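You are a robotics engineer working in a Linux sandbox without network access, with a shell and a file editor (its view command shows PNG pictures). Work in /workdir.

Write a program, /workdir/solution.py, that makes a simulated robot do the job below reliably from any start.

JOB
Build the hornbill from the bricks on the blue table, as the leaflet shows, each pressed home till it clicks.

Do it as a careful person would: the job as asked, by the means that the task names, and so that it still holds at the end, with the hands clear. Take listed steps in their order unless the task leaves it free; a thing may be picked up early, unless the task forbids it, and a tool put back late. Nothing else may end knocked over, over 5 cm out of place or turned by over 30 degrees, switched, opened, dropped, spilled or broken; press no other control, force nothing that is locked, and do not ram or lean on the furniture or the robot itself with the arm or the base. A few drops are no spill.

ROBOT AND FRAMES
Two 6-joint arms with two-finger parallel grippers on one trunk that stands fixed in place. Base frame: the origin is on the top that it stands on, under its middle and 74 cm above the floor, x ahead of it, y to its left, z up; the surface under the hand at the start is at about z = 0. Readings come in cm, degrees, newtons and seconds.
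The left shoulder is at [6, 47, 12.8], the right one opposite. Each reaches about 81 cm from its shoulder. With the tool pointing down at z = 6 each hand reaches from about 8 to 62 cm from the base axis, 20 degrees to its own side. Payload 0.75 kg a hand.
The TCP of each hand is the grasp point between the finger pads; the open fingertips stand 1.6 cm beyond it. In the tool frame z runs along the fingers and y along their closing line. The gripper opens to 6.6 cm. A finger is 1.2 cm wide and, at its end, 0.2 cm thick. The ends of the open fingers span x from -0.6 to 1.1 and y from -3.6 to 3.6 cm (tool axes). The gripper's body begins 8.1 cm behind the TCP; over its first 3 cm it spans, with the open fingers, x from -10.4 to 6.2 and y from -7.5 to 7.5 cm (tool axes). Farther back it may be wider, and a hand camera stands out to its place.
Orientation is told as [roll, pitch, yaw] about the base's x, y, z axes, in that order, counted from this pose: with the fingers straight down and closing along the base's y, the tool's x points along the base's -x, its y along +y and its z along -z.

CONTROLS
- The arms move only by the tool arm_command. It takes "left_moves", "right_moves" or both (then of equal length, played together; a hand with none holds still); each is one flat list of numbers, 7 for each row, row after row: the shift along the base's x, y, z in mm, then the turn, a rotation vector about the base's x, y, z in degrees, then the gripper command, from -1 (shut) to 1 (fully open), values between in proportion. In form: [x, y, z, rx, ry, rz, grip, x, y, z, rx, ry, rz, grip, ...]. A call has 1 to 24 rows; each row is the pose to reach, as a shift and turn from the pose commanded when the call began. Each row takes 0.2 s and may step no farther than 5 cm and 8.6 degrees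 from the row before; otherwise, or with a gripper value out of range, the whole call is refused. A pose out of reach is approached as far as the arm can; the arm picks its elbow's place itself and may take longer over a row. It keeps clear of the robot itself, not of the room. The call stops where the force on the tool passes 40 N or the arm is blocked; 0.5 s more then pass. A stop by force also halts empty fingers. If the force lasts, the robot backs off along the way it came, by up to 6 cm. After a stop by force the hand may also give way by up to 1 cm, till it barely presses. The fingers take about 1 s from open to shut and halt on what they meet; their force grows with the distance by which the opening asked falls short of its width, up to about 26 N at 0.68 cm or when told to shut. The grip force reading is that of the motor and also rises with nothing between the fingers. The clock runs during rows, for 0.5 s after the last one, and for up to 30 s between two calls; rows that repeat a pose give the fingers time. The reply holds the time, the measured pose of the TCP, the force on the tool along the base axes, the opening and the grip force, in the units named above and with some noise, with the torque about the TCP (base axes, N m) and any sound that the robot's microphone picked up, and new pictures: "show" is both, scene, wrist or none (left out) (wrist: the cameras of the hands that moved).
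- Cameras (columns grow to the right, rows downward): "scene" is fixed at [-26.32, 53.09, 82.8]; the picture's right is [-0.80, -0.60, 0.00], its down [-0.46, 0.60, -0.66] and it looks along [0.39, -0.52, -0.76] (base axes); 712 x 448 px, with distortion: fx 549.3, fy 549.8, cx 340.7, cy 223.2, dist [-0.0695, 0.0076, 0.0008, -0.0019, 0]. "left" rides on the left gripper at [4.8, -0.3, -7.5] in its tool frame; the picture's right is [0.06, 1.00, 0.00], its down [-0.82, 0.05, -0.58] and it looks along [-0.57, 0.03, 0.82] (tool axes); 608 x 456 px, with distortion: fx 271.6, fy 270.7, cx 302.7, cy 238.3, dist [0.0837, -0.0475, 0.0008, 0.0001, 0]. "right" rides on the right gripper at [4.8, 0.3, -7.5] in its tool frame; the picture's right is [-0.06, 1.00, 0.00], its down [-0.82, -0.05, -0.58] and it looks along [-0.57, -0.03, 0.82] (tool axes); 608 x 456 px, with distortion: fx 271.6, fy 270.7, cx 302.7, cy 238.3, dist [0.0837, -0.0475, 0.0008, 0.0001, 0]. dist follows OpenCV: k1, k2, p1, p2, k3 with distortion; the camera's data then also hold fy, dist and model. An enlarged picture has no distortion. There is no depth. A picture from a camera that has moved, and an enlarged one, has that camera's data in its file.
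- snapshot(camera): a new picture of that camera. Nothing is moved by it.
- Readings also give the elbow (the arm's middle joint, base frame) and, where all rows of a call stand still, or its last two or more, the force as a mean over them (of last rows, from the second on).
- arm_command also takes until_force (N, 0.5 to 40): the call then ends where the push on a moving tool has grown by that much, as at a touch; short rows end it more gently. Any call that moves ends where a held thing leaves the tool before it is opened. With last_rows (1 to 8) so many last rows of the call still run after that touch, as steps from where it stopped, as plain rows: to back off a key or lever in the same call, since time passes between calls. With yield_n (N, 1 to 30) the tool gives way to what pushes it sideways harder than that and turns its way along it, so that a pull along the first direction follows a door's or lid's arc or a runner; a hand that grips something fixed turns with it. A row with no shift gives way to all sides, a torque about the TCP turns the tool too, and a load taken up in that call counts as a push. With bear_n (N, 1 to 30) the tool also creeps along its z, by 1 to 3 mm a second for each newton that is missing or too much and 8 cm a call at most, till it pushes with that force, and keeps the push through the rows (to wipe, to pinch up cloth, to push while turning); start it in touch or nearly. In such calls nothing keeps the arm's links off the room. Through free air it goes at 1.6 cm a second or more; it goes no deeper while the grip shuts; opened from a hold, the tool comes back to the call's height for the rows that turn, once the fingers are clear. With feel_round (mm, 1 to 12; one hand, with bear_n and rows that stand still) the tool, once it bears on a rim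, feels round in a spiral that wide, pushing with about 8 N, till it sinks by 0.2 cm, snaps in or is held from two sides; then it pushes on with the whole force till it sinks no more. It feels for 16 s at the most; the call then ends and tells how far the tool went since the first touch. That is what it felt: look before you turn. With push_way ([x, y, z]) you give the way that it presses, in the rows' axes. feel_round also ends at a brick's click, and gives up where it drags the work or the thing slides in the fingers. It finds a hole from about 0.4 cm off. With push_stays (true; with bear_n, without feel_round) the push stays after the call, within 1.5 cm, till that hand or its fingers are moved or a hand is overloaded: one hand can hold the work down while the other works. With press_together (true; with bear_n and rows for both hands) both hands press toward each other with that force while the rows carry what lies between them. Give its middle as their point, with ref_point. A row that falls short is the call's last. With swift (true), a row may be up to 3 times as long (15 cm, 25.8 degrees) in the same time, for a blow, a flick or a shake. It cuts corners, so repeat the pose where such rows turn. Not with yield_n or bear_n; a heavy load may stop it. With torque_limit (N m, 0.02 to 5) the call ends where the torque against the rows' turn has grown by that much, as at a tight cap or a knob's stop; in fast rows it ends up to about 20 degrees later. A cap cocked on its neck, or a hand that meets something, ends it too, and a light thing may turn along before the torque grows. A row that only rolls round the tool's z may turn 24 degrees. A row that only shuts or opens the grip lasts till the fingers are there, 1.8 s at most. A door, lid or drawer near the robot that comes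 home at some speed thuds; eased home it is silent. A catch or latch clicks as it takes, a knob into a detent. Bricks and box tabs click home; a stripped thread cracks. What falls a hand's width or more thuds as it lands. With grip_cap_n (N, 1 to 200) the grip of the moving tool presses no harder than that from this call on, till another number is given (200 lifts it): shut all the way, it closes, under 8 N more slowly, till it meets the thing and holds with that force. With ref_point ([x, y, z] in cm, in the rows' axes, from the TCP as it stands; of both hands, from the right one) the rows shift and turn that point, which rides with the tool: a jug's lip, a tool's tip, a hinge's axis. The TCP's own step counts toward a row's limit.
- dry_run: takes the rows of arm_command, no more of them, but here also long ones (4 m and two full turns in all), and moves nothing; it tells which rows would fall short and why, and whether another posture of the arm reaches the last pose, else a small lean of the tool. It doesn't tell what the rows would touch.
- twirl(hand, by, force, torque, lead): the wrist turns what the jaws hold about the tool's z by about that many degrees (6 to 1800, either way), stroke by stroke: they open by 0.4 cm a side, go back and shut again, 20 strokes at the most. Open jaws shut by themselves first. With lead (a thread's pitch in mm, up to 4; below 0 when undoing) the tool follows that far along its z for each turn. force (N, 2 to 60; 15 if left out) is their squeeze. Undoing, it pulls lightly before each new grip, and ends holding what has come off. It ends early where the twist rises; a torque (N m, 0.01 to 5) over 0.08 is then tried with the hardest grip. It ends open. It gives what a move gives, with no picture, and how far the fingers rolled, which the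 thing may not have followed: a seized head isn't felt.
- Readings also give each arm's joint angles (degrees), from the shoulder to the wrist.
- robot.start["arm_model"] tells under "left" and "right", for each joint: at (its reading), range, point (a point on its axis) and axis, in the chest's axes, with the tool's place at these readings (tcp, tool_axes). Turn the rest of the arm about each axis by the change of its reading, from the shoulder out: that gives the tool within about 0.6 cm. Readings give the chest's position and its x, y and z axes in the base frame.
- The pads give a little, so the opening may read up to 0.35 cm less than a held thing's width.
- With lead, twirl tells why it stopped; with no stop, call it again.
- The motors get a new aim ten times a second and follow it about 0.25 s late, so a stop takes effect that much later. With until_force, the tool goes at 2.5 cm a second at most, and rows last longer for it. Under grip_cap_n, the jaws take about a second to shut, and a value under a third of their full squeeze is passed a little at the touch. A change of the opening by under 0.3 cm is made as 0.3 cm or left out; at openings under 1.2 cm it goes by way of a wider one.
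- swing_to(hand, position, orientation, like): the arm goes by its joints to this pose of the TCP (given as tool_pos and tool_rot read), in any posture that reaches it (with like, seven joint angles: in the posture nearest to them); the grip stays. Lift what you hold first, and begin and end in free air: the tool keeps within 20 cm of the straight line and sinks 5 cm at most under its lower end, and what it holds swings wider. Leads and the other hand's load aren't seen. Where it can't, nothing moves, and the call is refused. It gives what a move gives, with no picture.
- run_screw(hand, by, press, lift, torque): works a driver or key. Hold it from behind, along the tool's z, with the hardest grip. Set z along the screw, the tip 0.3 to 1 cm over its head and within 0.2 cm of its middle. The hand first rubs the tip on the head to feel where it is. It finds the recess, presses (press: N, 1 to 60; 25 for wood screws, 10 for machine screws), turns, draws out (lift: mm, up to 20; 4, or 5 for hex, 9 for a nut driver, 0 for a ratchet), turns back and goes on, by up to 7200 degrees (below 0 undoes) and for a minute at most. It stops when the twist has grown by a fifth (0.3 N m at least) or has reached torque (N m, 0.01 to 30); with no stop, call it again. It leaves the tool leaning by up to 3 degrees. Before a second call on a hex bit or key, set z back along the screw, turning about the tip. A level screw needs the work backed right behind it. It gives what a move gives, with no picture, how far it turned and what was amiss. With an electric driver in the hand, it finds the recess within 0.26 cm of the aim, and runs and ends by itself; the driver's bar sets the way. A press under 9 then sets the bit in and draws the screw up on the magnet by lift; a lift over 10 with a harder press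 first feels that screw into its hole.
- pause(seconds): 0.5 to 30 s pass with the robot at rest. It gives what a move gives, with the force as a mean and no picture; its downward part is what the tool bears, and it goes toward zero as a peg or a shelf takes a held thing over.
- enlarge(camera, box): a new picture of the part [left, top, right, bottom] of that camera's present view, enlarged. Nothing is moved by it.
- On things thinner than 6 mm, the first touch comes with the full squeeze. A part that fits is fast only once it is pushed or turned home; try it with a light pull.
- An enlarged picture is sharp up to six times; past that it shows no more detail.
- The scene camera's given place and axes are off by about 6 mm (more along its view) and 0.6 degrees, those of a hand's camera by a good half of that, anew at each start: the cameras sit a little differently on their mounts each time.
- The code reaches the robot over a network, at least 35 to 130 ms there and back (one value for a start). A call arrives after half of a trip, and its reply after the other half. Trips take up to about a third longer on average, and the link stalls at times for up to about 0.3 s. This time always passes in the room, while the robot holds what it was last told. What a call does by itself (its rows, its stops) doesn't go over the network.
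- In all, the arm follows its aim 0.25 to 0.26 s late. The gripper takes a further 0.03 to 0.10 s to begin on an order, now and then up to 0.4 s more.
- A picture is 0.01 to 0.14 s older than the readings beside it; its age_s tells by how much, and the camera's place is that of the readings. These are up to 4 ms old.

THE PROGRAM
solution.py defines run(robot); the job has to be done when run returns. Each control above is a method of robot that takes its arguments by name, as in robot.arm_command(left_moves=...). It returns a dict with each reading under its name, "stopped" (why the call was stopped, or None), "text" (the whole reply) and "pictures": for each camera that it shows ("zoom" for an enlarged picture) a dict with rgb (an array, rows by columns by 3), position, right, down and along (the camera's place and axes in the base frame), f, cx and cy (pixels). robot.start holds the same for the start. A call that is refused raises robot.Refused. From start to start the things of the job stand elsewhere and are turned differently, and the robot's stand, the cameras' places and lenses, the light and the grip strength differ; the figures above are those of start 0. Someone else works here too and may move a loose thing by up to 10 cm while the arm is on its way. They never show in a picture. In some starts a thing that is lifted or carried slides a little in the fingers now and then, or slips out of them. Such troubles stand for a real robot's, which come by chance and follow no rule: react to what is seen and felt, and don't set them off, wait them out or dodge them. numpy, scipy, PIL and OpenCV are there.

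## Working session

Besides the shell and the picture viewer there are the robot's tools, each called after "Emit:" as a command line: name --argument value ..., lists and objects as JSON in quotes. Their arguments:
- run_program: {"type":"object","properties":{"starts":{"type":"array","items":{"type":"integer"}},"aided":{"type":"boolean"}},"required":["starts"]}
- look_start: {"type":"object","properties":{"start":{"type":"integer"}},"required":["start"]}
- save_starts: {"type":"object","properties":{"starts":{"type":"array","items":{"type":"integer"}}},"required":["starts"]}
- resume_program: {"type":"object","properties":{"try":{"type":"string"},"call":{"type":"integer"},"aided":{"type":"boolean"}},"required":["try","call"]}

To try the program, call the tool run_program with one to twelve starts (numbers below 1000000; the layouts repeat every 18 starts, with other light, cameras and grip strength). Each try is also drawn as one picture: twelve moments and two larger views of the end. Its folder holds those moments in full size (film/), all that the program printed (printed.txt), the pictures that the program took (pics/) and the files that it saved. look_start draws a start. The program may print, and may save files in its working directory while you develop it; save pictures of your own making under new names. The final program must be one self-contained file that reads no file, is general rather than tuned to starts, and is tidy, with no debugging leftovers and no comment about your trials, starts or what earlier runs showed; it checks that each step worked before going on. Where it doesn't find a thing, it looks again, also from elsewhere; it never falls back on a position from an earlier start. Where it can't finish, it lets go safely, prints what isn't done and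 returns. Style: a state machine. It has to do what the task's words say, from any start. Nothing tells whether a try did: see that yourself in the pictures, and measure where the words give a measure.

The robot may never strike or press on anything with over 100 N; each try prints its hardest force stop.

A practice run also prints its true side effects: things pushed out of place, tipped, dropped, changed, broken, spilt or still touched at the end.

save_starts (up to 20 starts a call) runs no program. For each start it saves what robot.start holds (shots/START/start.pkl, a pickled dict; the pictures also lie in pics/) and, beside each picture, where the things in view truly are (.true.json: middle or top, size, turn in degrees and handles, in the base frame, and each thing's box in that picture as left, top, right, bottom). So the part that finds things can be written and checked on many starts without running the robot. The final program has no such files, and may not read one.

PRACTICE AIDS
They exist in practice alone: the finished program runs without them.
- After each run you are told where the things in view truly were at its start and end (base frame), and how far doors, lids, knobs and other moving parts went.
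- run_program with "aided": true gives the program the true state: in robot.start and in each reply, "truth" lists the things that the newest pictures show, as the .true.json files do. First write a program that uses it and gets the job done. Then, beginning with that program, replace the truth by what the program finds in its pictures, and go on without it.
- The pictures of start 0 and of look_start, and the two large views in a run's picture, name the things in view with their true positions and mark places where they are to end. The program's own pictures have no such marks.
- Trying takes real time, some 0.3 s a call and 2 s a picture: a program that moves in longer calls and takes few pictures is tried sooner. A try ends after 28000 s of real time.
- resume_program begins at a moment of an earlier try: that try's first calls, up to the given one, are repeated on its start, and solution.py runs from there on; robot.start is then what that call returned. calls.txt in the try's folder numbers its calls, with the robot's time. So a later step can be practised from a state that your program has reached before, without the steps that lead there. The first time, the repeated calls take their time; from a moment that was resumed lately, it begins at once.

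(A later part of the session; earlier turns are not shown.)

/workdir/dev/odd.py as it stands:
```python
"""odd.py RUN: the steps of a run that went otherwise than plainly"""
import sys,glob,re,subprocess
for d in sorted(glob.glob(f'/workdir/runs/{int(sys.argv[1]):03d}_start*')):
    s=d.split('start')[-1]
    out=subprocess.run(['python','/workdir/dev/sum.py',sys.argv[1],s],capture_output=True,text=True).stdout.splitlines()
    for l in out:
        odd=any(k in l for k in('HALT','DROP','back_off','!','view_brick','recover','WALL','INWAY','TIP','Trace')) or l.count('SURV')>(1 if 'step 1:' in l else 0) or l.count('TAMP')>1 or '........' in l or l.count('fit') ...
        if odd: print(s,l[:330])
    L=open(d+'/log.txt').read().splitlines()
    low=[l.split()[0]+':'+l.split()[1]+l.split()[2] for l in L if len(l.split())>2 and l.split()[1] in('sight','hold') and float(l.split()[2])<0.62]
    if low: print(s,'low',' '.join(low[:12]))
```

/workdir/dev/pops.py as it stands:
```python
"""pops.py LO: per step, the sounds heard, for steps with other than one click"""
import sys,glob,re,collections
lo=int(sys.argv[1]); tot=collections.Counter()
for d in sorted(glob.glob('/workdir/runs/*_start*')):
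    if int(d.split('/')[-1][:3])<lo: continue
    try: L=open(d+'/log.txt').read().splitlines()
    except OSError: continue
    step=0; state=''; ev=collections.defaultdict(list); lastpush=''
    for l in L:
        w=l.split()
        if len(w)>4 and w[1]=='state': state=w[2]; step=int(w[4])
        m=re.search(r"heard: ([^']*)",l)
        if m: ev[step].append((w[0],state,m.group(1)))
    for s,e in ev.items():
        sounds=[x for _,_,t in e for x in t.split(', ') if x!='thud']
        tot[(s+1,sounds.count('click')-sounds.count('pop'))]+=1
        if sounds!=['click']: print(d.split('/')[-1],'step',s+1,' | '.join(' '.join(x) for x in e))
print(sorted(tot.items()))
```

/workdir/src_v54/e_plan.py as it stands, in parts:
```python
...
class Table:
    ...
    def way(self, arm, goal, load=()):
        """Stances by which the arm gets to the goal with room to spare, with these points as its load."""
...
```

Emit:
run_program --starts '[213,229,230,233,234,235,236,237,238,239,240,241]' --aided false

```text
start 213: the program ran to its end; ended at 773 s after 532 calls; force stops 0; side effects: none; picture: runs/054_start213/film.png
truly, at the start (base frame, cm): green base plate middle [31.3, 0.2, 0.5], turned -100.0 degrees; brown two-by-four brick middle [35.6, -42.8, 1.2], turned -118.0 degrees; white two-by-two sloped brick middle [21.1, 4.2, 1.2], turned -114.0 degrees; white two-by-three brick middle [26.9, -39.9, 1.2], turned 175.0 degrees; black two-by-two sloped brick middle [23.6, 22.2, 1.2], turned -107.0 degrees; black two-by-two brick middle [14.7, 9.7, 1.2], turned -98.0 degrees; black two-by-two sloped brick middle [25.8, 13.5, 1.2], turned -167.0 degrees; black two-by-two brick middle [21.8, -16.5, 1.2], turned -32.0 degrees; yellow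 two-by-three sloped brick middle [16.3, -10.1, 1.2], turned 156.0 degrees; red two-by-two sloped brick middle [41.7, 10.3, 1.2], turned -140.0 degrees; leaflet middle [53.1, -19.8, 13.3], turned -97.0 degrees
truly, at the end (base frame, cm): green base plate middle [29.8, 4.4, 0.5], turned -102.0 degrees; white two-by-two sloped brick middle [28.8, -0.3, 1.8], turned -102.0 degrees; black two-by-two sloped brick middle [29.1, 1.3, 3.7], turned -102.0 degrees; black two-by-two sloped brick middle [29.4, 2.9, 5.7], turned -102.0 degrees; black two-by-two brick middle [29.8, 4.4, 7.6], turned 78.0 degrees; yellow two-by-three sloped brick middle [30.6, 8.3, 7.6], turned 78.0 degrees; red two-by-two sloped brick middle [30.1, 6.0, 9.5], turned -102.0 degrees
The hornbill is built.
real 1973 cpu 102 strokes 51 halts 0

start 229: the program ran to its end; ended at 761 s after 498 calls; force stops 0; side effects: none; picture: runs/054_start229/film.png
truly, at the start (base frame, cm): green base plate middle [31.7, -4.4, 0.5], turned 176.0 degrees; brown two-by-four brick middle [15.1, -26.3, 1.2], turned 121.0 degrees; white two-by-two sloped brick middle [14.4, 13.9, 1.2], turned 9.0 degrees; white two-by-three brick middle [18.4, -8.8, 1.2], turned -90.0 degrees; black two-by-two sloped brick middle [19.9, 0.2, 1.2], turned 161.0 degrees; black two-by-two brick middle [24.2, 9.7, 1.2], turned -2.0 degrees; black two-by-two sloped brick middle [14.9, 22.7, 1.2], turned -6.0 degrees; black two-by-two brick middle [26.5, -21.4, 1.2], turned 174.0 degrees; yellow two-by-three sloped brick middle [9.3, -13.8, 1.2], turned -24.0 degrees; red two-by-two sloped brick middle [11.4, 4.3, 1.2], turned -26.0 degrees; leaflet middle [57.1, -17.4, 13.3], turned -92.0 degrees
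truly, at the end (base frame, cm): green base plate middle [29.8, -7.9, 0.5], turned 175.0 degrees; brown two-by-four brick middle [29.8, -7.9, 1.8], turned -4.0 degrees; white two-by-two sloped brick middle [25.0, -7.6, 1.8], turned 176.0 degrees; white two-by-three brick middle [30.6, -8.0, 3.7], turned 176.0 degrees; black two-by-two sloped brick middle [26.6, -7.7, 3.7], turned 175.0 degrees; black two-by-two brick middle [29.8, -7.9, 7.6], turned 176.0 degrees; black two-by-two sloped brick middle [28.2, -7.8, 5.7], turned 175.0 degrees; black two-by-two brick middle [31.4, -8.1, 5.7], turned 86.0 degrees; yellow two-by-three sloped brick middle [33.8, -8.2, 7.6], turned -4.0 degrees; red two-by-two sloped brick middle [31.4, -8.1, 9.5], turned 176.0 degrees
The hornbill is built.
real 1859 cpu 106 strokes 51 halts 0

start 230: the program ran to its end; ended at 759 s after 514 calls; force stops 0; side effects: none; picture: runs/054_start230/film.png
truly, at the start (base frame, cm): green base plate middle [38.3, 12.4, 0.5], turned -166.0 degrees; brown two-by-four brick middle [10.3, -23.8, 1.2], turned 89.0 degrees; white two-by-two sloped brick middle [24.1, -7.7, 1.2], turned -70.0 degrees; white two-by-three brick middle [27.7, -28.2, 1.2], turned -25.0 degrees; black two-by-two sloped brick middle [31.7, 43.8, 1.2], turned 113.0 degrees; black two-by-two brick middle [40.3, 23.8, 1.2], turned -99.0 degrees; black two-by-two sloped brick middle [15.7, 21.0, 1.2], turned -43.0 degrees; black two-by-two brick middle [16.7, -7.7, 1.2], turned 163.0 degrees; yellow two-by-three sloped brick middle [27.7, -20.1, 1.2], turned -47.0 degrees; red two-by-two sloped brick middle [16.1, 14.0, 1.2], turned 112.0 degrees; leaflet middle [60.0, 6.3, 13.3], turned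 -95.0 degrees
truly, at the end (base frame, cm): green base plate middle [35.7, 15.8, 0.5], turned -169.0 degrees; brown two-by-four brick middle [35.7, 15.8, 1.8], turned 11.0 degrees; white two-by-two sloped brick middle [31.0, 14.8, 1.8], turned -169.0 degrees; white two-by-three brick middle [36.5, 15.9, 3.7], turned -169.0 degrees; black two-by-two sloped brick middle [34.1, 15.5, 5.7], turned -169.0 degrees; black two-by-two brick middle [37.3, 16.1, 5.7], turned -169.0 degrees; black two-by-two sloped brick middle [32.6, 15.1, 3.7], turned -169.0 degrees; black two-by-two brick middle [35.7, 15.8, 7.6], turned 101.0 degrees; yellow two-by-three sloped brick middle [39.6, 16.5, 7.6], turned 11.0 degrees; red two-by-two sloped brick middle [37.3, 16.1, 9.5], turned -169.0 degrees
The hornbill is built.
real 1844 cpu 79 strokes 45 halts 0

start 233: the program ran to its end; ended at 1049 s after 660 calls; force stops 0; side effects: none; picture: runs/054_start233/film.png
truly, at the start (base frame, cm): green base plate middle [30.5, -4.0, 0.5], turned -45.0 degrees; brown two-by-four brick middle [18.4, -33.0, 1.2], turned -101.0 degrees; white two-by-two sloped brick middle [7.6, 3.9, 1.2], turned -104.0 degrees; white two-by-three brick middle [29.9, -19.1, 1.2], turned 11.0 degrees; black two-by-two sloped brick middle [29.7, 16.3, 1.2], turned -173.0 degrees; black two-by-two brick middle [11.1, 30.9, 1.2], turned -47.0 degrees; black two-by-two sloped brick middle [3.7, 9.5, 1.2], turned -66.0 degrees; black two-by-two brick middle [24.5, -32.9, 1.2], turned -138.0 degrees; yellow two-by-three sloped brick middle [3.5, -20.9, 1.2], turned -65.0 degrees; red two-by-two sloped brick middle [19.4, 7.2, 1.2], turned 97.0 degrees; leaflet middle [53.8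, -6.4, 13.3], turned -95.0 degrees
truly, at the end (base frame, cm): green base plate middle [28.1, -7.7, 0.5], turned -40.0 degrees; brown two-by-four brick middle [28.1, -7.7, 1.8], turned -40.0 degrees; white two-by-two sloped brick middle [31.8, -10.8, 1.8], turned -40.0 degrees; white two-by-three brick middle [27.5, -7.2, 3.7], turned 140.0 degrees; black two-by-two sloped brick middle [30.6, -9.8, 3.7], turned -40.0 degrees; black two-by-two brick middle [28.1, -7.7, 7.6], turned 140.0 degrees; yellow two-by-three sloped brick middle [25.1, -5.1, 7.6], turned 140.0 degrees; red two-by-two sloped brick middle [26.9, -6.7, 9.5], turned -40.0 degrees
The hornbill is built.
real 2400 cpu 181 strokes 51 halts 0

start 234: the program ran to its end; ended at 756 s after 478 calls; force stops 0; side effects: none; picture: runs/054_start234/film.png
truly, at the start (base frame, cm): green base plate middle [28.7, -2.1, 0.5], turned -145.0 degrees; brown two-by-four brick middle [38.6, -30.2, 1.2], turned -21.0 degrees; white two-by-two sloped brick middle [1.9, -10.5, 1.2], turned -38.0 degrees; white two-by-three brick middle [12.4, -9.3, 1.2], turned -148.0 degrees; black two-by-two sloped brick middle [9.3, 9.8, 1.2], turned -13.0 degrees; black two-by-two brick middle [2.1, 28.0, 1.2], turned 93.0 degrees; black two-by-two sloped brick middle [20.7, 30.6, 1.2], turned 0.0 degrees; black two-by-two brick middle [22.6, -25.5, 1.2], turned 52.0 degrees; yellow two-by-three sloped brick middle [28.3, 13.9, 1.2], turned -34.0 degrees; red two-by-two sloped brick middle [17.3, 1.5, 1.2], turned -65.0 degrees; leaflet middle [55.6, -4.7, 13.3], turned -90.0 degrees
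truly, at the end (base frame, cm): green base plate middle [27.0, -2.7, 0.5], turned -145.0 degrees; brown two-by-four brick middle [27.0, -2.7, 1.8], turned -145.0 degrees; white two-by-two sloped brick middle [23.1, -5.5, 1.8], turned -145.0 degrees; white two-by-three brick middle [27.7, -2.3, 3.7], turned -145.0 degrees; black two-by-two sloped brick middle [25.7, -3.6, 5.7], turned -145.0 degrees; black two-by-two brick middle [27.0, -2.7, 7.6], turned -55.0 degrees; black two-by-two sloped brick middle [24.4, -4.5, 3.7], turned -145.0 degrees; black two-by-two brick middle [28.3, -1.8, 5.7], turned 35.0 degrees; yellow two-by-three sloped brick middle [30.3, -0.4, 7.6], turned 35.0 degrees; red two-by-two sloped brick middle [28.3, -1.8, 9.5], turned -145.0 degrees
The hornbill is built.
real 1948 cpu 128 strokes 48 halts 0

start 235: the program ran to its end; ended at 836 s after 528 calls; force stops 0; side effects: none; picture: runs/054_start235/film.png
truly, at the start (base frame, cm): green base plate middle [13.9, 6.8, 0.5], turned 102.0 degrees; brown two-by-four brick middle [22.2, 23.3, 1.2], turned -127.0 degrees; white two-by-two sloped brick middle [11.4, -31.8, 1.2], turned -163.0 degrees; white two-by-three brick middle [9.4, 18.9, 1.2], turned 134.0 degrees; black two-by-two sloped brick middle [33.9, -1.9, 1.2], turned -149.0 degrees; black two-by-two brick middle [16.8, -26.3, 1.2], turned 176.0 degrees; black two-by-two sloped brick middle [11.7, -20.7, 1.2], turned 11.0 degrees; black two-by-two brick middle [18.1, -12.5, 1.2], turned -133.0 degrees; yellow two-by-three sloped brick middle [14.1, 31.4, 1.2], turned -25.0 degrees; red two-by-two sloped brick middle [6.7, -11.5, 1.2], turned 49.0 degrees
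truly, at the end (base frame, cm): green base plate middle [13.9, 5.1, 0.5], turned 102.0 degrees; brown two-by-four brick middle [13.9, 5.1, 1.8], turned 101.0 degrees; white two-by-two sloped brick middle [14.8, 0.4, 1.8], turned -78.0 degrees; white two-by-three brick middle [13.7, 5.8, 3.7], turned -79.0 degrees; black two-by-two sloped brick middle [14.2, 3.5, 5.7], turned -78.0 degrees; black two-by-two brick middle [13.5, 6.6, 5.7], turned -78.0 degrees; black two-by-two sloped brick middle [14.5, 1.9, 3.7], turned -78.0 degrees; black two-by-two brick middle [13.9, 5.1, 7.6], turned 102.0 degrees; yellow two-by-three sloped brick middle [13.1, 9.0, 7.6], turned 102.0 degrees; red two-by-two sloped brick middle [13.5, 6.6, 9.5], turned -78.0 degrees
The hornbill is built.
real 1963 cpu 104 strokes 42 halts 0

start 236: the program ran to its end; ended at 781 s after 487 calls; force stops 0; side effects: none; picture: runs/054_start236/film.png
truly, at the start (base frame, cm): green base plate middle [16.0, 3.5, 0.5], turned -17.0 degrees; brown two-by-four brick middle [36.9, -30.4, 1.2], turned 65.0 degrees; white two-by-two sloped brick middle [28.5, 4.2, 1.2], turned 105.0 degrees; white two-by-three brick middle [4.4, -11.1, 1.2], turned 144.0 degrees; black two-by-two sloped brick middle [27.3, 18.8, 1.2], turned 77.0 degrees; black two-by-two brick middle [33.1, 13.9, 1.2], turned -66.0 degrees; black two-by-two sloped brick middle [27.4, -4.6, 1.2], turned 38.0 degrees; black two-by-two brick middle [34.5, -10.5, 1.2], turned -108.0 degrees; yellow two-by-three sloped brick middle [18.7, -21.2, 1.2], turned 89.0 degrees; red two-by-two sloped brick middle [9.3, 19.7, 1.2], turned 140.0 degrees; leaflet middle [53.6, -14.6, 13.3], turned -91.0 degrees
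truly, at the end (base frame, cm): green base plate middle [13.6, 4.2, 0.5], turned -18.0 degrees; brown two-by-four brick middle [13.6, 4.2, 1.8], turned -18.0 degrees; white two-by-two sloped brick middle [18.2, 2.7, 1.8], turned -18.0 degrees; white two-by-three brick middle [12.9, 4.5, 3.7], turned -18.0 degrees; black two-by-two sloped brick middle [15.2, 3.7, 5.7], turned -18.0 degrees; black two-by-two brick middle [13.6, 4.3, 7.6], turned -108.0 degrees; black two-by-two sloped brick middle [16.7, 3.2, 3.7], turned -18.0 degrees; black two-by-two brick middle [12.1, 4.7, 5.7], turned -18.0 degrees; yellow two-by-three sloped brick middle [9.8, 5.5, 7.6], turned 162.0 degrees; red two-by-two sloped brick middle [12.1, 4.8, 9.5], turned -18.0 degrees
The hornbill is built.
real 1948 cpu 132 strokes 50 halts 0

start 237: the program ran to its end; ended at 854 s after 585 calls; force stops 0; side effects: none; picture: runs/054_start237/film.png
truly, at the start (base frame, cm): green base plate middle [19.3, 4.5, 0.5], turned 37.0 degrees; brown two-by-four brick middle [14.0, -22.7, 1.2], turned -155.0 degrees; white two-by-two sloped brick middle [8.4, -6.8, 1.2], turned -141.0 degrees; white two-by-three brick middle [24.7, -7.7, 1.2], turned 99.0 degrees; black two-by-two sloped brick middle [4.9, 34.1, 1.2], turned 54.0 degrees; black two-by-two brick middle [7.1, 9.4, 1.2], turned 59.0 degrees; black two-by-two sloped brick middle [34.1, 16.4, 1.2], turned -147.0 degrees; black two-by-two brick middle [3.5, -27.0, 1.2], turned 142.0 degrees; yellow two-by-three sloped brick middle [18.6, -32.3, 1.2], turned 48.0 degrees; red two-by-two sloped brick middle [-1.8, 11.7, 1.2], turned 72.0 degrees; leaflet middle [45.8, -10.6, 13.3], turned -86.0 degrees
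truly, at the end (base frame, cm): green base plate middle [18.2, 4.0, 0.5], turned 37.0 degrees; brown two-by-four brick middle [18.2, 4.0, 1.8], turned -143.0 degrees; white two-by-two sloped brick middle [14.4, 1.1, 1.8], turned -143.0 degrees; white two-by-three brick middle [18.8, 4.5, 3.7], turned 37.0 degrees; black two-by-two sloped brick middle [16.9, 3.0, 5.7], turned -143.0 degrees; black two-by-two brick middle [18.2, 4.0, 7.6], turned -143.0 degrees; black two-by-two sloped brick middle [15.6, 2.1, 3.7], turned -143.0 degrees; yellow two-by-three sloped brick middle [21.4, 6.4, 7.6], turned 38.0 degrees; red two-by-two sloped brick middle [19.5, 5.0, 9.5], turned -143.0 degrees
The hornbill is built.
real 2063 cpu 154 strokes 47 halts 0

start 238: the program ran to its end; ended at 708 s after 518 calls; force stops 0; side effects: none; picture: runs/054_start238/film.png
truly, at the start (base frame, cm): green base plate middle [22.9, -11.5, 0.5], turned -110.0 degrees; brown two-by-four brick middle [33.6, -15.6, 1.2], turned 72.0 degrees; white two-by-two sloped brick middle [29.8, 1.0, 1.2], turned -139.0 degrees; white two-by-three brick middle [27.7, -40.0, 1.2], turned 31.0 degrees; black two-by-two sloped brick middle [19.0, 11.2, 1.2], turned 5.0 degrees; black two-by-two brick middle [22.1, 2.0, 1.2], turned 145.0 degrees; black two-by-two sloped brick middle [30.4, 12.0, 1.2], turned -51.0 degrees; black two-by-two brick middle [21.6, -33.0, 1.2], turned -25.0 degrees; yellow two-by-three sloped brick middle [5.1, -11.1, 1.2], turned 15.0 degrees; red two-by-two sloped brick middle [8.0, 26.3, 1.2], turned 12.0 degrees; leaflet middle [50.2, -4.7, 13.3], turned -90.0 degrees
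truly, at the end (base frame, cm): green base plate middle [21.4, -13.9, 0.5], turned -108.0 degrees; brown two-by-four brick middle [21.4, -13.9, 1.8], turned 72.0 degrees; white two-by-two sloped brick middle [19.8, -18.4, 1.8], turned -108.0 degrees; white two-by-three brick middle [21.6, -13.1, 3.7], turned 72.0 degrees; black two-by-two sloped brick middle [20.3, -16.9, 3.7], turned -108.0 degrees; black two-by-two brick middle [21.8, -12.3, 5.7], turned 162.0 degrees; black two-by-two sloped brick middle [20.8, -15.4, 5.7], turned -108.0 degrees; black two-by-two brick middle [21.3, -13.9, 7.6], turned -18.0 degrees; yellow two-by-three sloped brick middle [22.6, -10.1, 7.6], turned 72.0 degrees; red two-by-two sloped brick middle [21.8, -12.3, 9.5], turned -108.0 degrees
The hornbill is built.
real 1823 cpu 98 strokes 44 halts 0

start 239: the program ran to its end; ended at 897 s after 620 calls; force stops 0; side effects: none; picture: runs/054_start239/film.png
truly, at the start (base frame, cm): green base plate middle [21.8, 6.4, 0.5], turned -114.0 degrees; brown two-by-four brick middle [14.9, -12.9, 1.2], turned 94.0 degrees; white two-by-two sloped brick middle [22.7, 27.1, 1.2], turned -150.0 degrees; white two-by-three brick middle [22.9, -12.0, 1.2], turned 101.0 degrees; black two-by-two sloped brick middle [19.2, 36.3, 1.2], turned -96.0 degrees; black two-by-two brick middle [9.9, 19.3, 1.2], turned 33.0 degrees; black two-by-two sloped brick middle [34.1, 22.0, 1.2], turned -171.0 degrees; black two-by-two brick middle [-0.7, -10.0, 1.2], turned -118.0 degrees; yellow two-by-three sloped brick middle [33.6, -26.0, 1.2], turned -117.0 degrees; red two-by-two sloped brick middle [9.5, 24.9, 1.2], turned 96.0 degrees; leaflet middle [53.6, 2.6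, 13.3], turned -86.0 degrees
truly, at the end (base frame, cm): green base plate middle [20.2, 10.3, 0.5], turned -116.0 degrees; brown two-by-four brick middle [20.2, 10.3, 1.8], turned 64.0 degrees; white two-by-two sloped brick middle [18.1, 6.0, 1.8], turned -116.0 degrees; white two-by-three brick middle [20.5, 11.0, 3.7], turned -116.0 degrees; black two-by-two sloped brick middle [19.5, 8.9, 5.7], turned -116.0 degrees; black two-by-two brick middle [20.9, 11.7, 5.7], turned 154.0 degrees; black two-by-two sloped brick middle [18.8, 7.4, 3.7], turned -116.0 degrees; black two-by-two brick middle [20.2, 10.3, 7.6], turned 64.0 degrees; yellow two-by-three sloped brick middle [22.0, 13.9, 7.6], turned 63.0 degrees; red two-by-two sloped brick middle [20.9, 11.7, 9.5], turned -117.0 degrees
The hornbill is built.
real 2176 cpu 146 strokes 59 halts 0

start 240: the program ran to its end; ended at 718 s after 495 calls; force stops 0; side effects: none; picture: runs/054_start240/film.png
truly, at the start (base frame, cm): green base plate middle [29.8, -4.7, 0.5], turned -10.0 degrees; brown two-by-four brick middle [22.2, -36.5, 1.2], turned 127.0 degrees; white two-by-two sloped brick middle [34.4, -16.2, 1.2], turned 95.0 degrees; white two-by-three brick middle [26.3, -21.0, 1.2], turned -166.0 degrees; black two-by-two sloped brick middle [27.8, 26.4, 1.2], turned 126.0 degrees; black two-by-two brick middle [24.4, 7.9, 1.2], turned -43.0 degrees; black two-by-two sloped brick middle [15.6, -6.8, 1.2], turned 20.0 degrees; black two-by-two brick middle [17.9, 2.3, 1.2], turned 107.0 degrees; yellow two-by-three sloped brick middle [13.7, -26.9, 1.2], turned -11.0 degrees; red two-by-two sloped brick middle [8.6, -10.8, 1.2], turned -117.0 degrees; leaflet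 middle [53.6, -11.5, 13.3], turned -99.0 degrees
truly, at the end (base frame, cm): green base plate middle [26.8, -8.9, 0.5], turned -7.0 degrees; brown two-by-four brick middle [26.7, -8.9, 1.8], turned 173.0 degrees; white two-by-two sloped brick middle [31.5, -9.5, 1.8], turned -7.0 degrees; white two-by-three brick middle [26.0, -8.8, 3.7], turned -7.0 degrees; black two-by-two sloped brick middle [28.3, -9.1, 5.7], turned -7.0 degrees; black two-by-two brick middle [26.7, -8.9, 7.6], turned -97.0 degrees; black two-by-two sloped brick middle [29.9, -9.3, 3.7], turned -7.0 degrees; yellow two-by-three sloped brick middle [22.8, -8.4, 7.6], turned 173.0 degrees; red two-by-two sloped brick middle [25.1, -8.7, 9.5], turned -7.0 degrees
The hornbill is built.
real 1868 cpu 109 strokes 54 halts 0

start 241: the program ran to its end; ended at 772 s after 540 calls; force stops 0; side effects: none; picture: runs/054_start241/film.png
truly, at the start (base frame, cm): green base plate middle [17.3, -11.1, 0.5], turned -125.0 degrees; brown two-by-four brick middle [34.5, -17.2, 1.2], turned -148.0 degrees; white two-by-two sloped brick middle [39.4, 5.8, 1.2], turned 105.0 degrees; white two-by-three brick middle [29.3, -5.6, 1.2], turned 16.0 degrees; black two-by-two sloped brick middle [35.4, 29.0, 1.2], turned -127.0 degrees; black two-by-two brick middle [35.7, 11.3, 1.2], turned 169.0 degrees; black two-by-two sloped brick middle [17.9, 2.7, 1.2], turned 85.0 degrees; black two-by-two brick middle [34.7, -26.0, 1.2], turned 156.0 degrees; yellow two-by-three sloped brick middle [3.1, -19.7, 1.2], turned 138.0 degrees; red two-by-two sloped brick middle [32.8, 16.8, 1.2], turned 159.0 degrees; leaflet middle [61.9, 5.3, 13.3], turned -88.0 degrees
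truly, at the end (base frame, cm): green base plate middle [16.5, -13.9, 0.5], turned -122.0 degrees; brown two-by-four brick middle [16.5, -14.0, 1.8], turned -122.0 degrees; white two-by-two sloped brick middle [14.0, -18.0, 1.8], turned -122.0 degrees; white two-by-three brick middle [17.0, -13.3, 3.7], turned 58.0 degrees; black two-by-two sloped brick middle [15.7, -15.3, 5.7], turned -122.0 degrees; black two-by-two brick middle [16.5, -13.9, 7.6], turned -32.0 degrees; black two-by-two sloped brick middle [14.8, -16.7, 3.7], turned -122.0 degrees; black two-by-two brick middle [17.4, -12.6, 5.7], turned 148.0 degrees; yellow two-by-three sloped brick middle [18.7, -10.5, 7.6], turned 58.0 degrees; red two-by-two sloped brick middle [17.4, -12.6, 9.5], turned -122.0 degrees
The hornbill is built.
real 1937 cpu 97 strokes 47 halts 0
```

```bash
cd /workdir; cp -r src src_v54
python dev/odd.py 54; python dev/pops.py 54; python dev/x/land.py "(54,)" | sed -n 1,18p | cut -c1-140
```

```text
229 [0] step 1: prep SURV@7 <bro2x4b/R 0.50> vm app gr fit.......... pr click29. H0.83/-0.21 TAMP@76 click30 H0.83/-0.38
229 [261] step 6: <bla2x2s/L 5.55> app gr PUT@282 <bla2x2s/R 0.80> app gr fit... pr. DROP@324 vm view_seat TAMP@330 click30 H0.89/-0.28
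229 low 222:sight0.14
233 [109] step 2: <whi2x2s/L 6.41> app <whi2x2s/R 4.70> app <whi2x2s/L 7.98> app gr PUT@148 <whi2x2s/R 0.84> app gr fit... pr. H0.74/0.63 NOCLICK TAMP@192 click30 H0.78/0.21
233 [499] step 8: <yel2x3s/R 16.62> app SURV@506 app gr fit.... pr click15. H0.76/-0.36 TAMP@569 click30 H0.78/-0.26
233 low 218:hold0.60 506:sight0.08 566:hold0.56
234 [0] step 1: prep SURV@6 <bro2x4b/R 0.50> vm app gr fit......... pr. H0.85/-0.01 NOCLICK TAMP@108 click30 H0.85/-0.27
234 [383] step 8: <yel2x3s/L 1.76> app gr fit.... pr click10 ! pop@410. H0.79/-0.17 NOCLICK TAMP@414 click30 H0.78/-0.58
234 low 406:hold0.60
235 [296] step 6: <bla2x2s/R 2.29> app gr fit.... pr. DROP@328 vm view_seat TAMP@334 click30 H0.80/-0.45
235 low 34:sight0.13
236 [270] step 6: <bla2x2s/L 1.06> vm app gr fit............ pr. H0.77/-0.39 NOCLICK TAMP@327 click30 H0.80/-0.89
236 low 390:sight0.15
237 [277] step 5: <bla2x2b/R 1.13> vm app gr fit......... pr. H0.86/0.15 NOCLICK TAMP@323 click30 H0.80/-0.66
237 [466] step 8: <yel2x3s/R 2.47> vm app gr fit.... pr ! click, pop@498. H0.79/0.11 NOCLICK TAMP@503 click30 H0.80/0.06
238 [180] step 4: <bla2x2s/L 4.80> app gr PUT@197 <bla2x2s/R 1.15> app gr fit... pr click20 ! pop@236. H0.94/-0.44 NOCLICK TAMP@240 click30 H0.90/-0.58
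238 [435] step 9: <red2x2s/L 4.80> app gr PUT@453 <red2x2s/R 0.80> app gr fit........ pr click20. H0.95/0.11 TAMP@506 click30 H0.96/-0.27
239 [0] step 1: prep SURV@6 <bro2x4b/R 2.51> vm app gr fit.............. pr click25. H0.80/-0.15 TAMP@114 click30 H0.79/-0.15
239 [123] step 2: <whi2x2s/L 0.80> vm app gr fit.... pr click15. ! pop@161 H0.82/0.22 NOCLICK TAMP@163 click30 H0.84/0.08
239 [387] step 7: <bla2x2b/R 5.92> app SURV@399 app gr PUT@435 <bla2x2b/L 1.88> app gr fit... pr click25. H0.92/-0.85 TAMP@484 click30 H0.87/-0.84
239 [493] step 8: <yel2x3s/R 4.80> app gr PUT@510 <yel2x3s/L 1.15> app gr fit........ pr. H0.85/1.31 NOCLICK TAMP@559 click30 H0.82/0.09
240 [158] step 4: <bla2x2s/R 0.73> app gr fit... pr. DROP@188 vm view_seat TAMP@194 click30 H0.89/-0.99
240 [250] step 6: <bla2x2s/L 4.80> app gr PUT@266 <bla2x2s/R 1.21> app gr fit........ pr click15. H0.89/-0.67 TAMP@318 click30 H0.85/-1.12
241 [276] step 6: <bla2x2s/L 4.80> app gr PUT@293 <bla2x2s/R 2.13> app gr fit........ pr. H0.88/-0.85 TAMP@345 click30 H0.86/-0.59
054_start233 step 4 299 press click | 308 tamp click
054_start234 step 8 409 press click | 410 press pop | 418 tamp click
054_start237 step 8 498 press click, pop | 507 tamp click
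054_start238 step 4 235 press click | 236 press pop | 245 tamp click
054_start239 step 2 158 press click | 161 release pop | 167 tamp click
[((1, 1), 12), ((2, 1), 12), ((3, 1), 12), ((4, 1), 11), ((4, 2), 1), ((5, 1), 12), ((6, 1), 12), ((7, 1), 12), ((8, 1), 12), ((9, 1), 12)]
476
h 0-3.6 n 115 (i>1: 111) F [ 1.2  2.9  5.1  8.3 10.1] lag [-5.5  0.6  1.2  1.6  2.8]
h 3.6-4.0 n 58 (i>1: 56) F [ 1.   2.4  7.7 10.  11.7] lag [-5.3  1.5  1.8  2.   2.5]
h 4.0-4.3 n 62 (i>1: 61) F [ 1.7  4.4  7.5 10.1 16.2] lag [-2.9  1.8  2.1  2.4  2.7]
h 4.3-4.6 n 16 (i>1: 15) F [ 2.3  3.1  7.8 11.  13.7] lag [2.  2.1 2.4 3.  4.2]
h 4.6-5.0 n 7 (i>1: 6) F [1.4 1.8 6.  8.5 9. ] lag [-0.8  0.9  2.2  2.8  2.9]
h 5-5.5 n 3 (i>1: 1) F [1.3 1.4 2.  2.1 2.1] lag [-3.7 -3.6 -3.   2.   3.3]
h 5.5-6 n 1 (i>1: 0) F [3.1 3.1 3.1 3.1 3.1] lag [1.4 1.4 1.4 1.4 1.4]
h 6-7 n 10 (i>1: 0) F [-1.5  0.3  1.3  2.4  2.5] lag [-3.1 -2.7 -2.3 -1.6 -1.6]
h 7-8 n 14 (i>1: 0) F [-0.9  0.5  1.3  2.1  2.2] lag [-2.6 -2.2 -1.5 -0.9 -0.7]
h 8-12 n 74 (i>1: 0) F [-1.2  0.8  1.8  2.4  3.1] lag [-2.  -0.8  0.1  1.4  2.7]
h 12-20 n 3 (i>1: 0) F [0.6 0.8 1.6 2.2 2.3] lag [3.  3.  3.  3.9 4.2]
F -5-4 n 16 next stroke ends it 0.44
F 4-7 n 39 next stroke ends it 0.33
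F 7-10 n 61 next stroke ends it 0.36
F 10-13 n 19 next stroke ends it 0.47
F 13-16 n 1 next stroke ends it 1.00
F 16-40 n 1 next stroke ends it 1.00
```

```bash
cd /workdir && ls && ls runs | tail -15 && awk '$1>=318 && $1<=334' runs/054_start229/log.txt | cut -c1-260
```

```text
build.sh
dev
pics
runs
shots
solution.py
src
src_v19
src_v22
src_v23
src_v24
src_v30
src_v34
src_v39
src_v42
src_v43
src_v47
src_v50
src_v52
src_v53
src_v54
start0
v
053_start230
053_start231
053_start232
054_start213
054_start229
054_start230
054_start233
054_start234
054_start235
054_start236
054_start237
054_start238
054_start239
054_start240
054_start241
 319   hold 0.78 [-0.09 -0.04 -0.02 0.92 -2.19 0.30] [-0.08 0.04 0.58]
 319   sight 0.84 [-0.06 0.04 0.04 0.01 -0.07 0.15]
 319   MISS [1.52 -0.40 0.24] [-1.42 -2.89 -0.38] F [0.30 1.30 5.60] lag [-0.84 0.27 0.09]
 319 state release right 5
 321 state inspect right 5
 322   sight 0.79 [0.08 -0.80 0.01 0.13 -0.16 -0.20]
 324   sight 0.81 [0.04 -0.80 -0.08 0.24 -0.02 -0.21]
 324 state dropped right 5
 326 state view_model right 5
 329 seen right green base plate [0.00 0.00 0.00] 0.68 [30.68 -6.68 -0.06] -1.86 0.21
 329 learn green base plate [0.04 -0.97 -0.27] lean [0.09 0.80 0.00] -0.04
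 329 state view_seat right 5
 330   ON SEAT 0.79 [1.12 1.05 -0.80] [-0.43 -0.14 0.14]
 330 state tamp right 5
```

```bash
cd /workdir && wc -l src/*.py
```

```text
   158 src/a_geom.py
   158 src/b_fit.py
   222 src/c_arm.py
   383 src/d_find.py
   310 src/e_plan.py
   790 src/f_job.py
  2021 total
```

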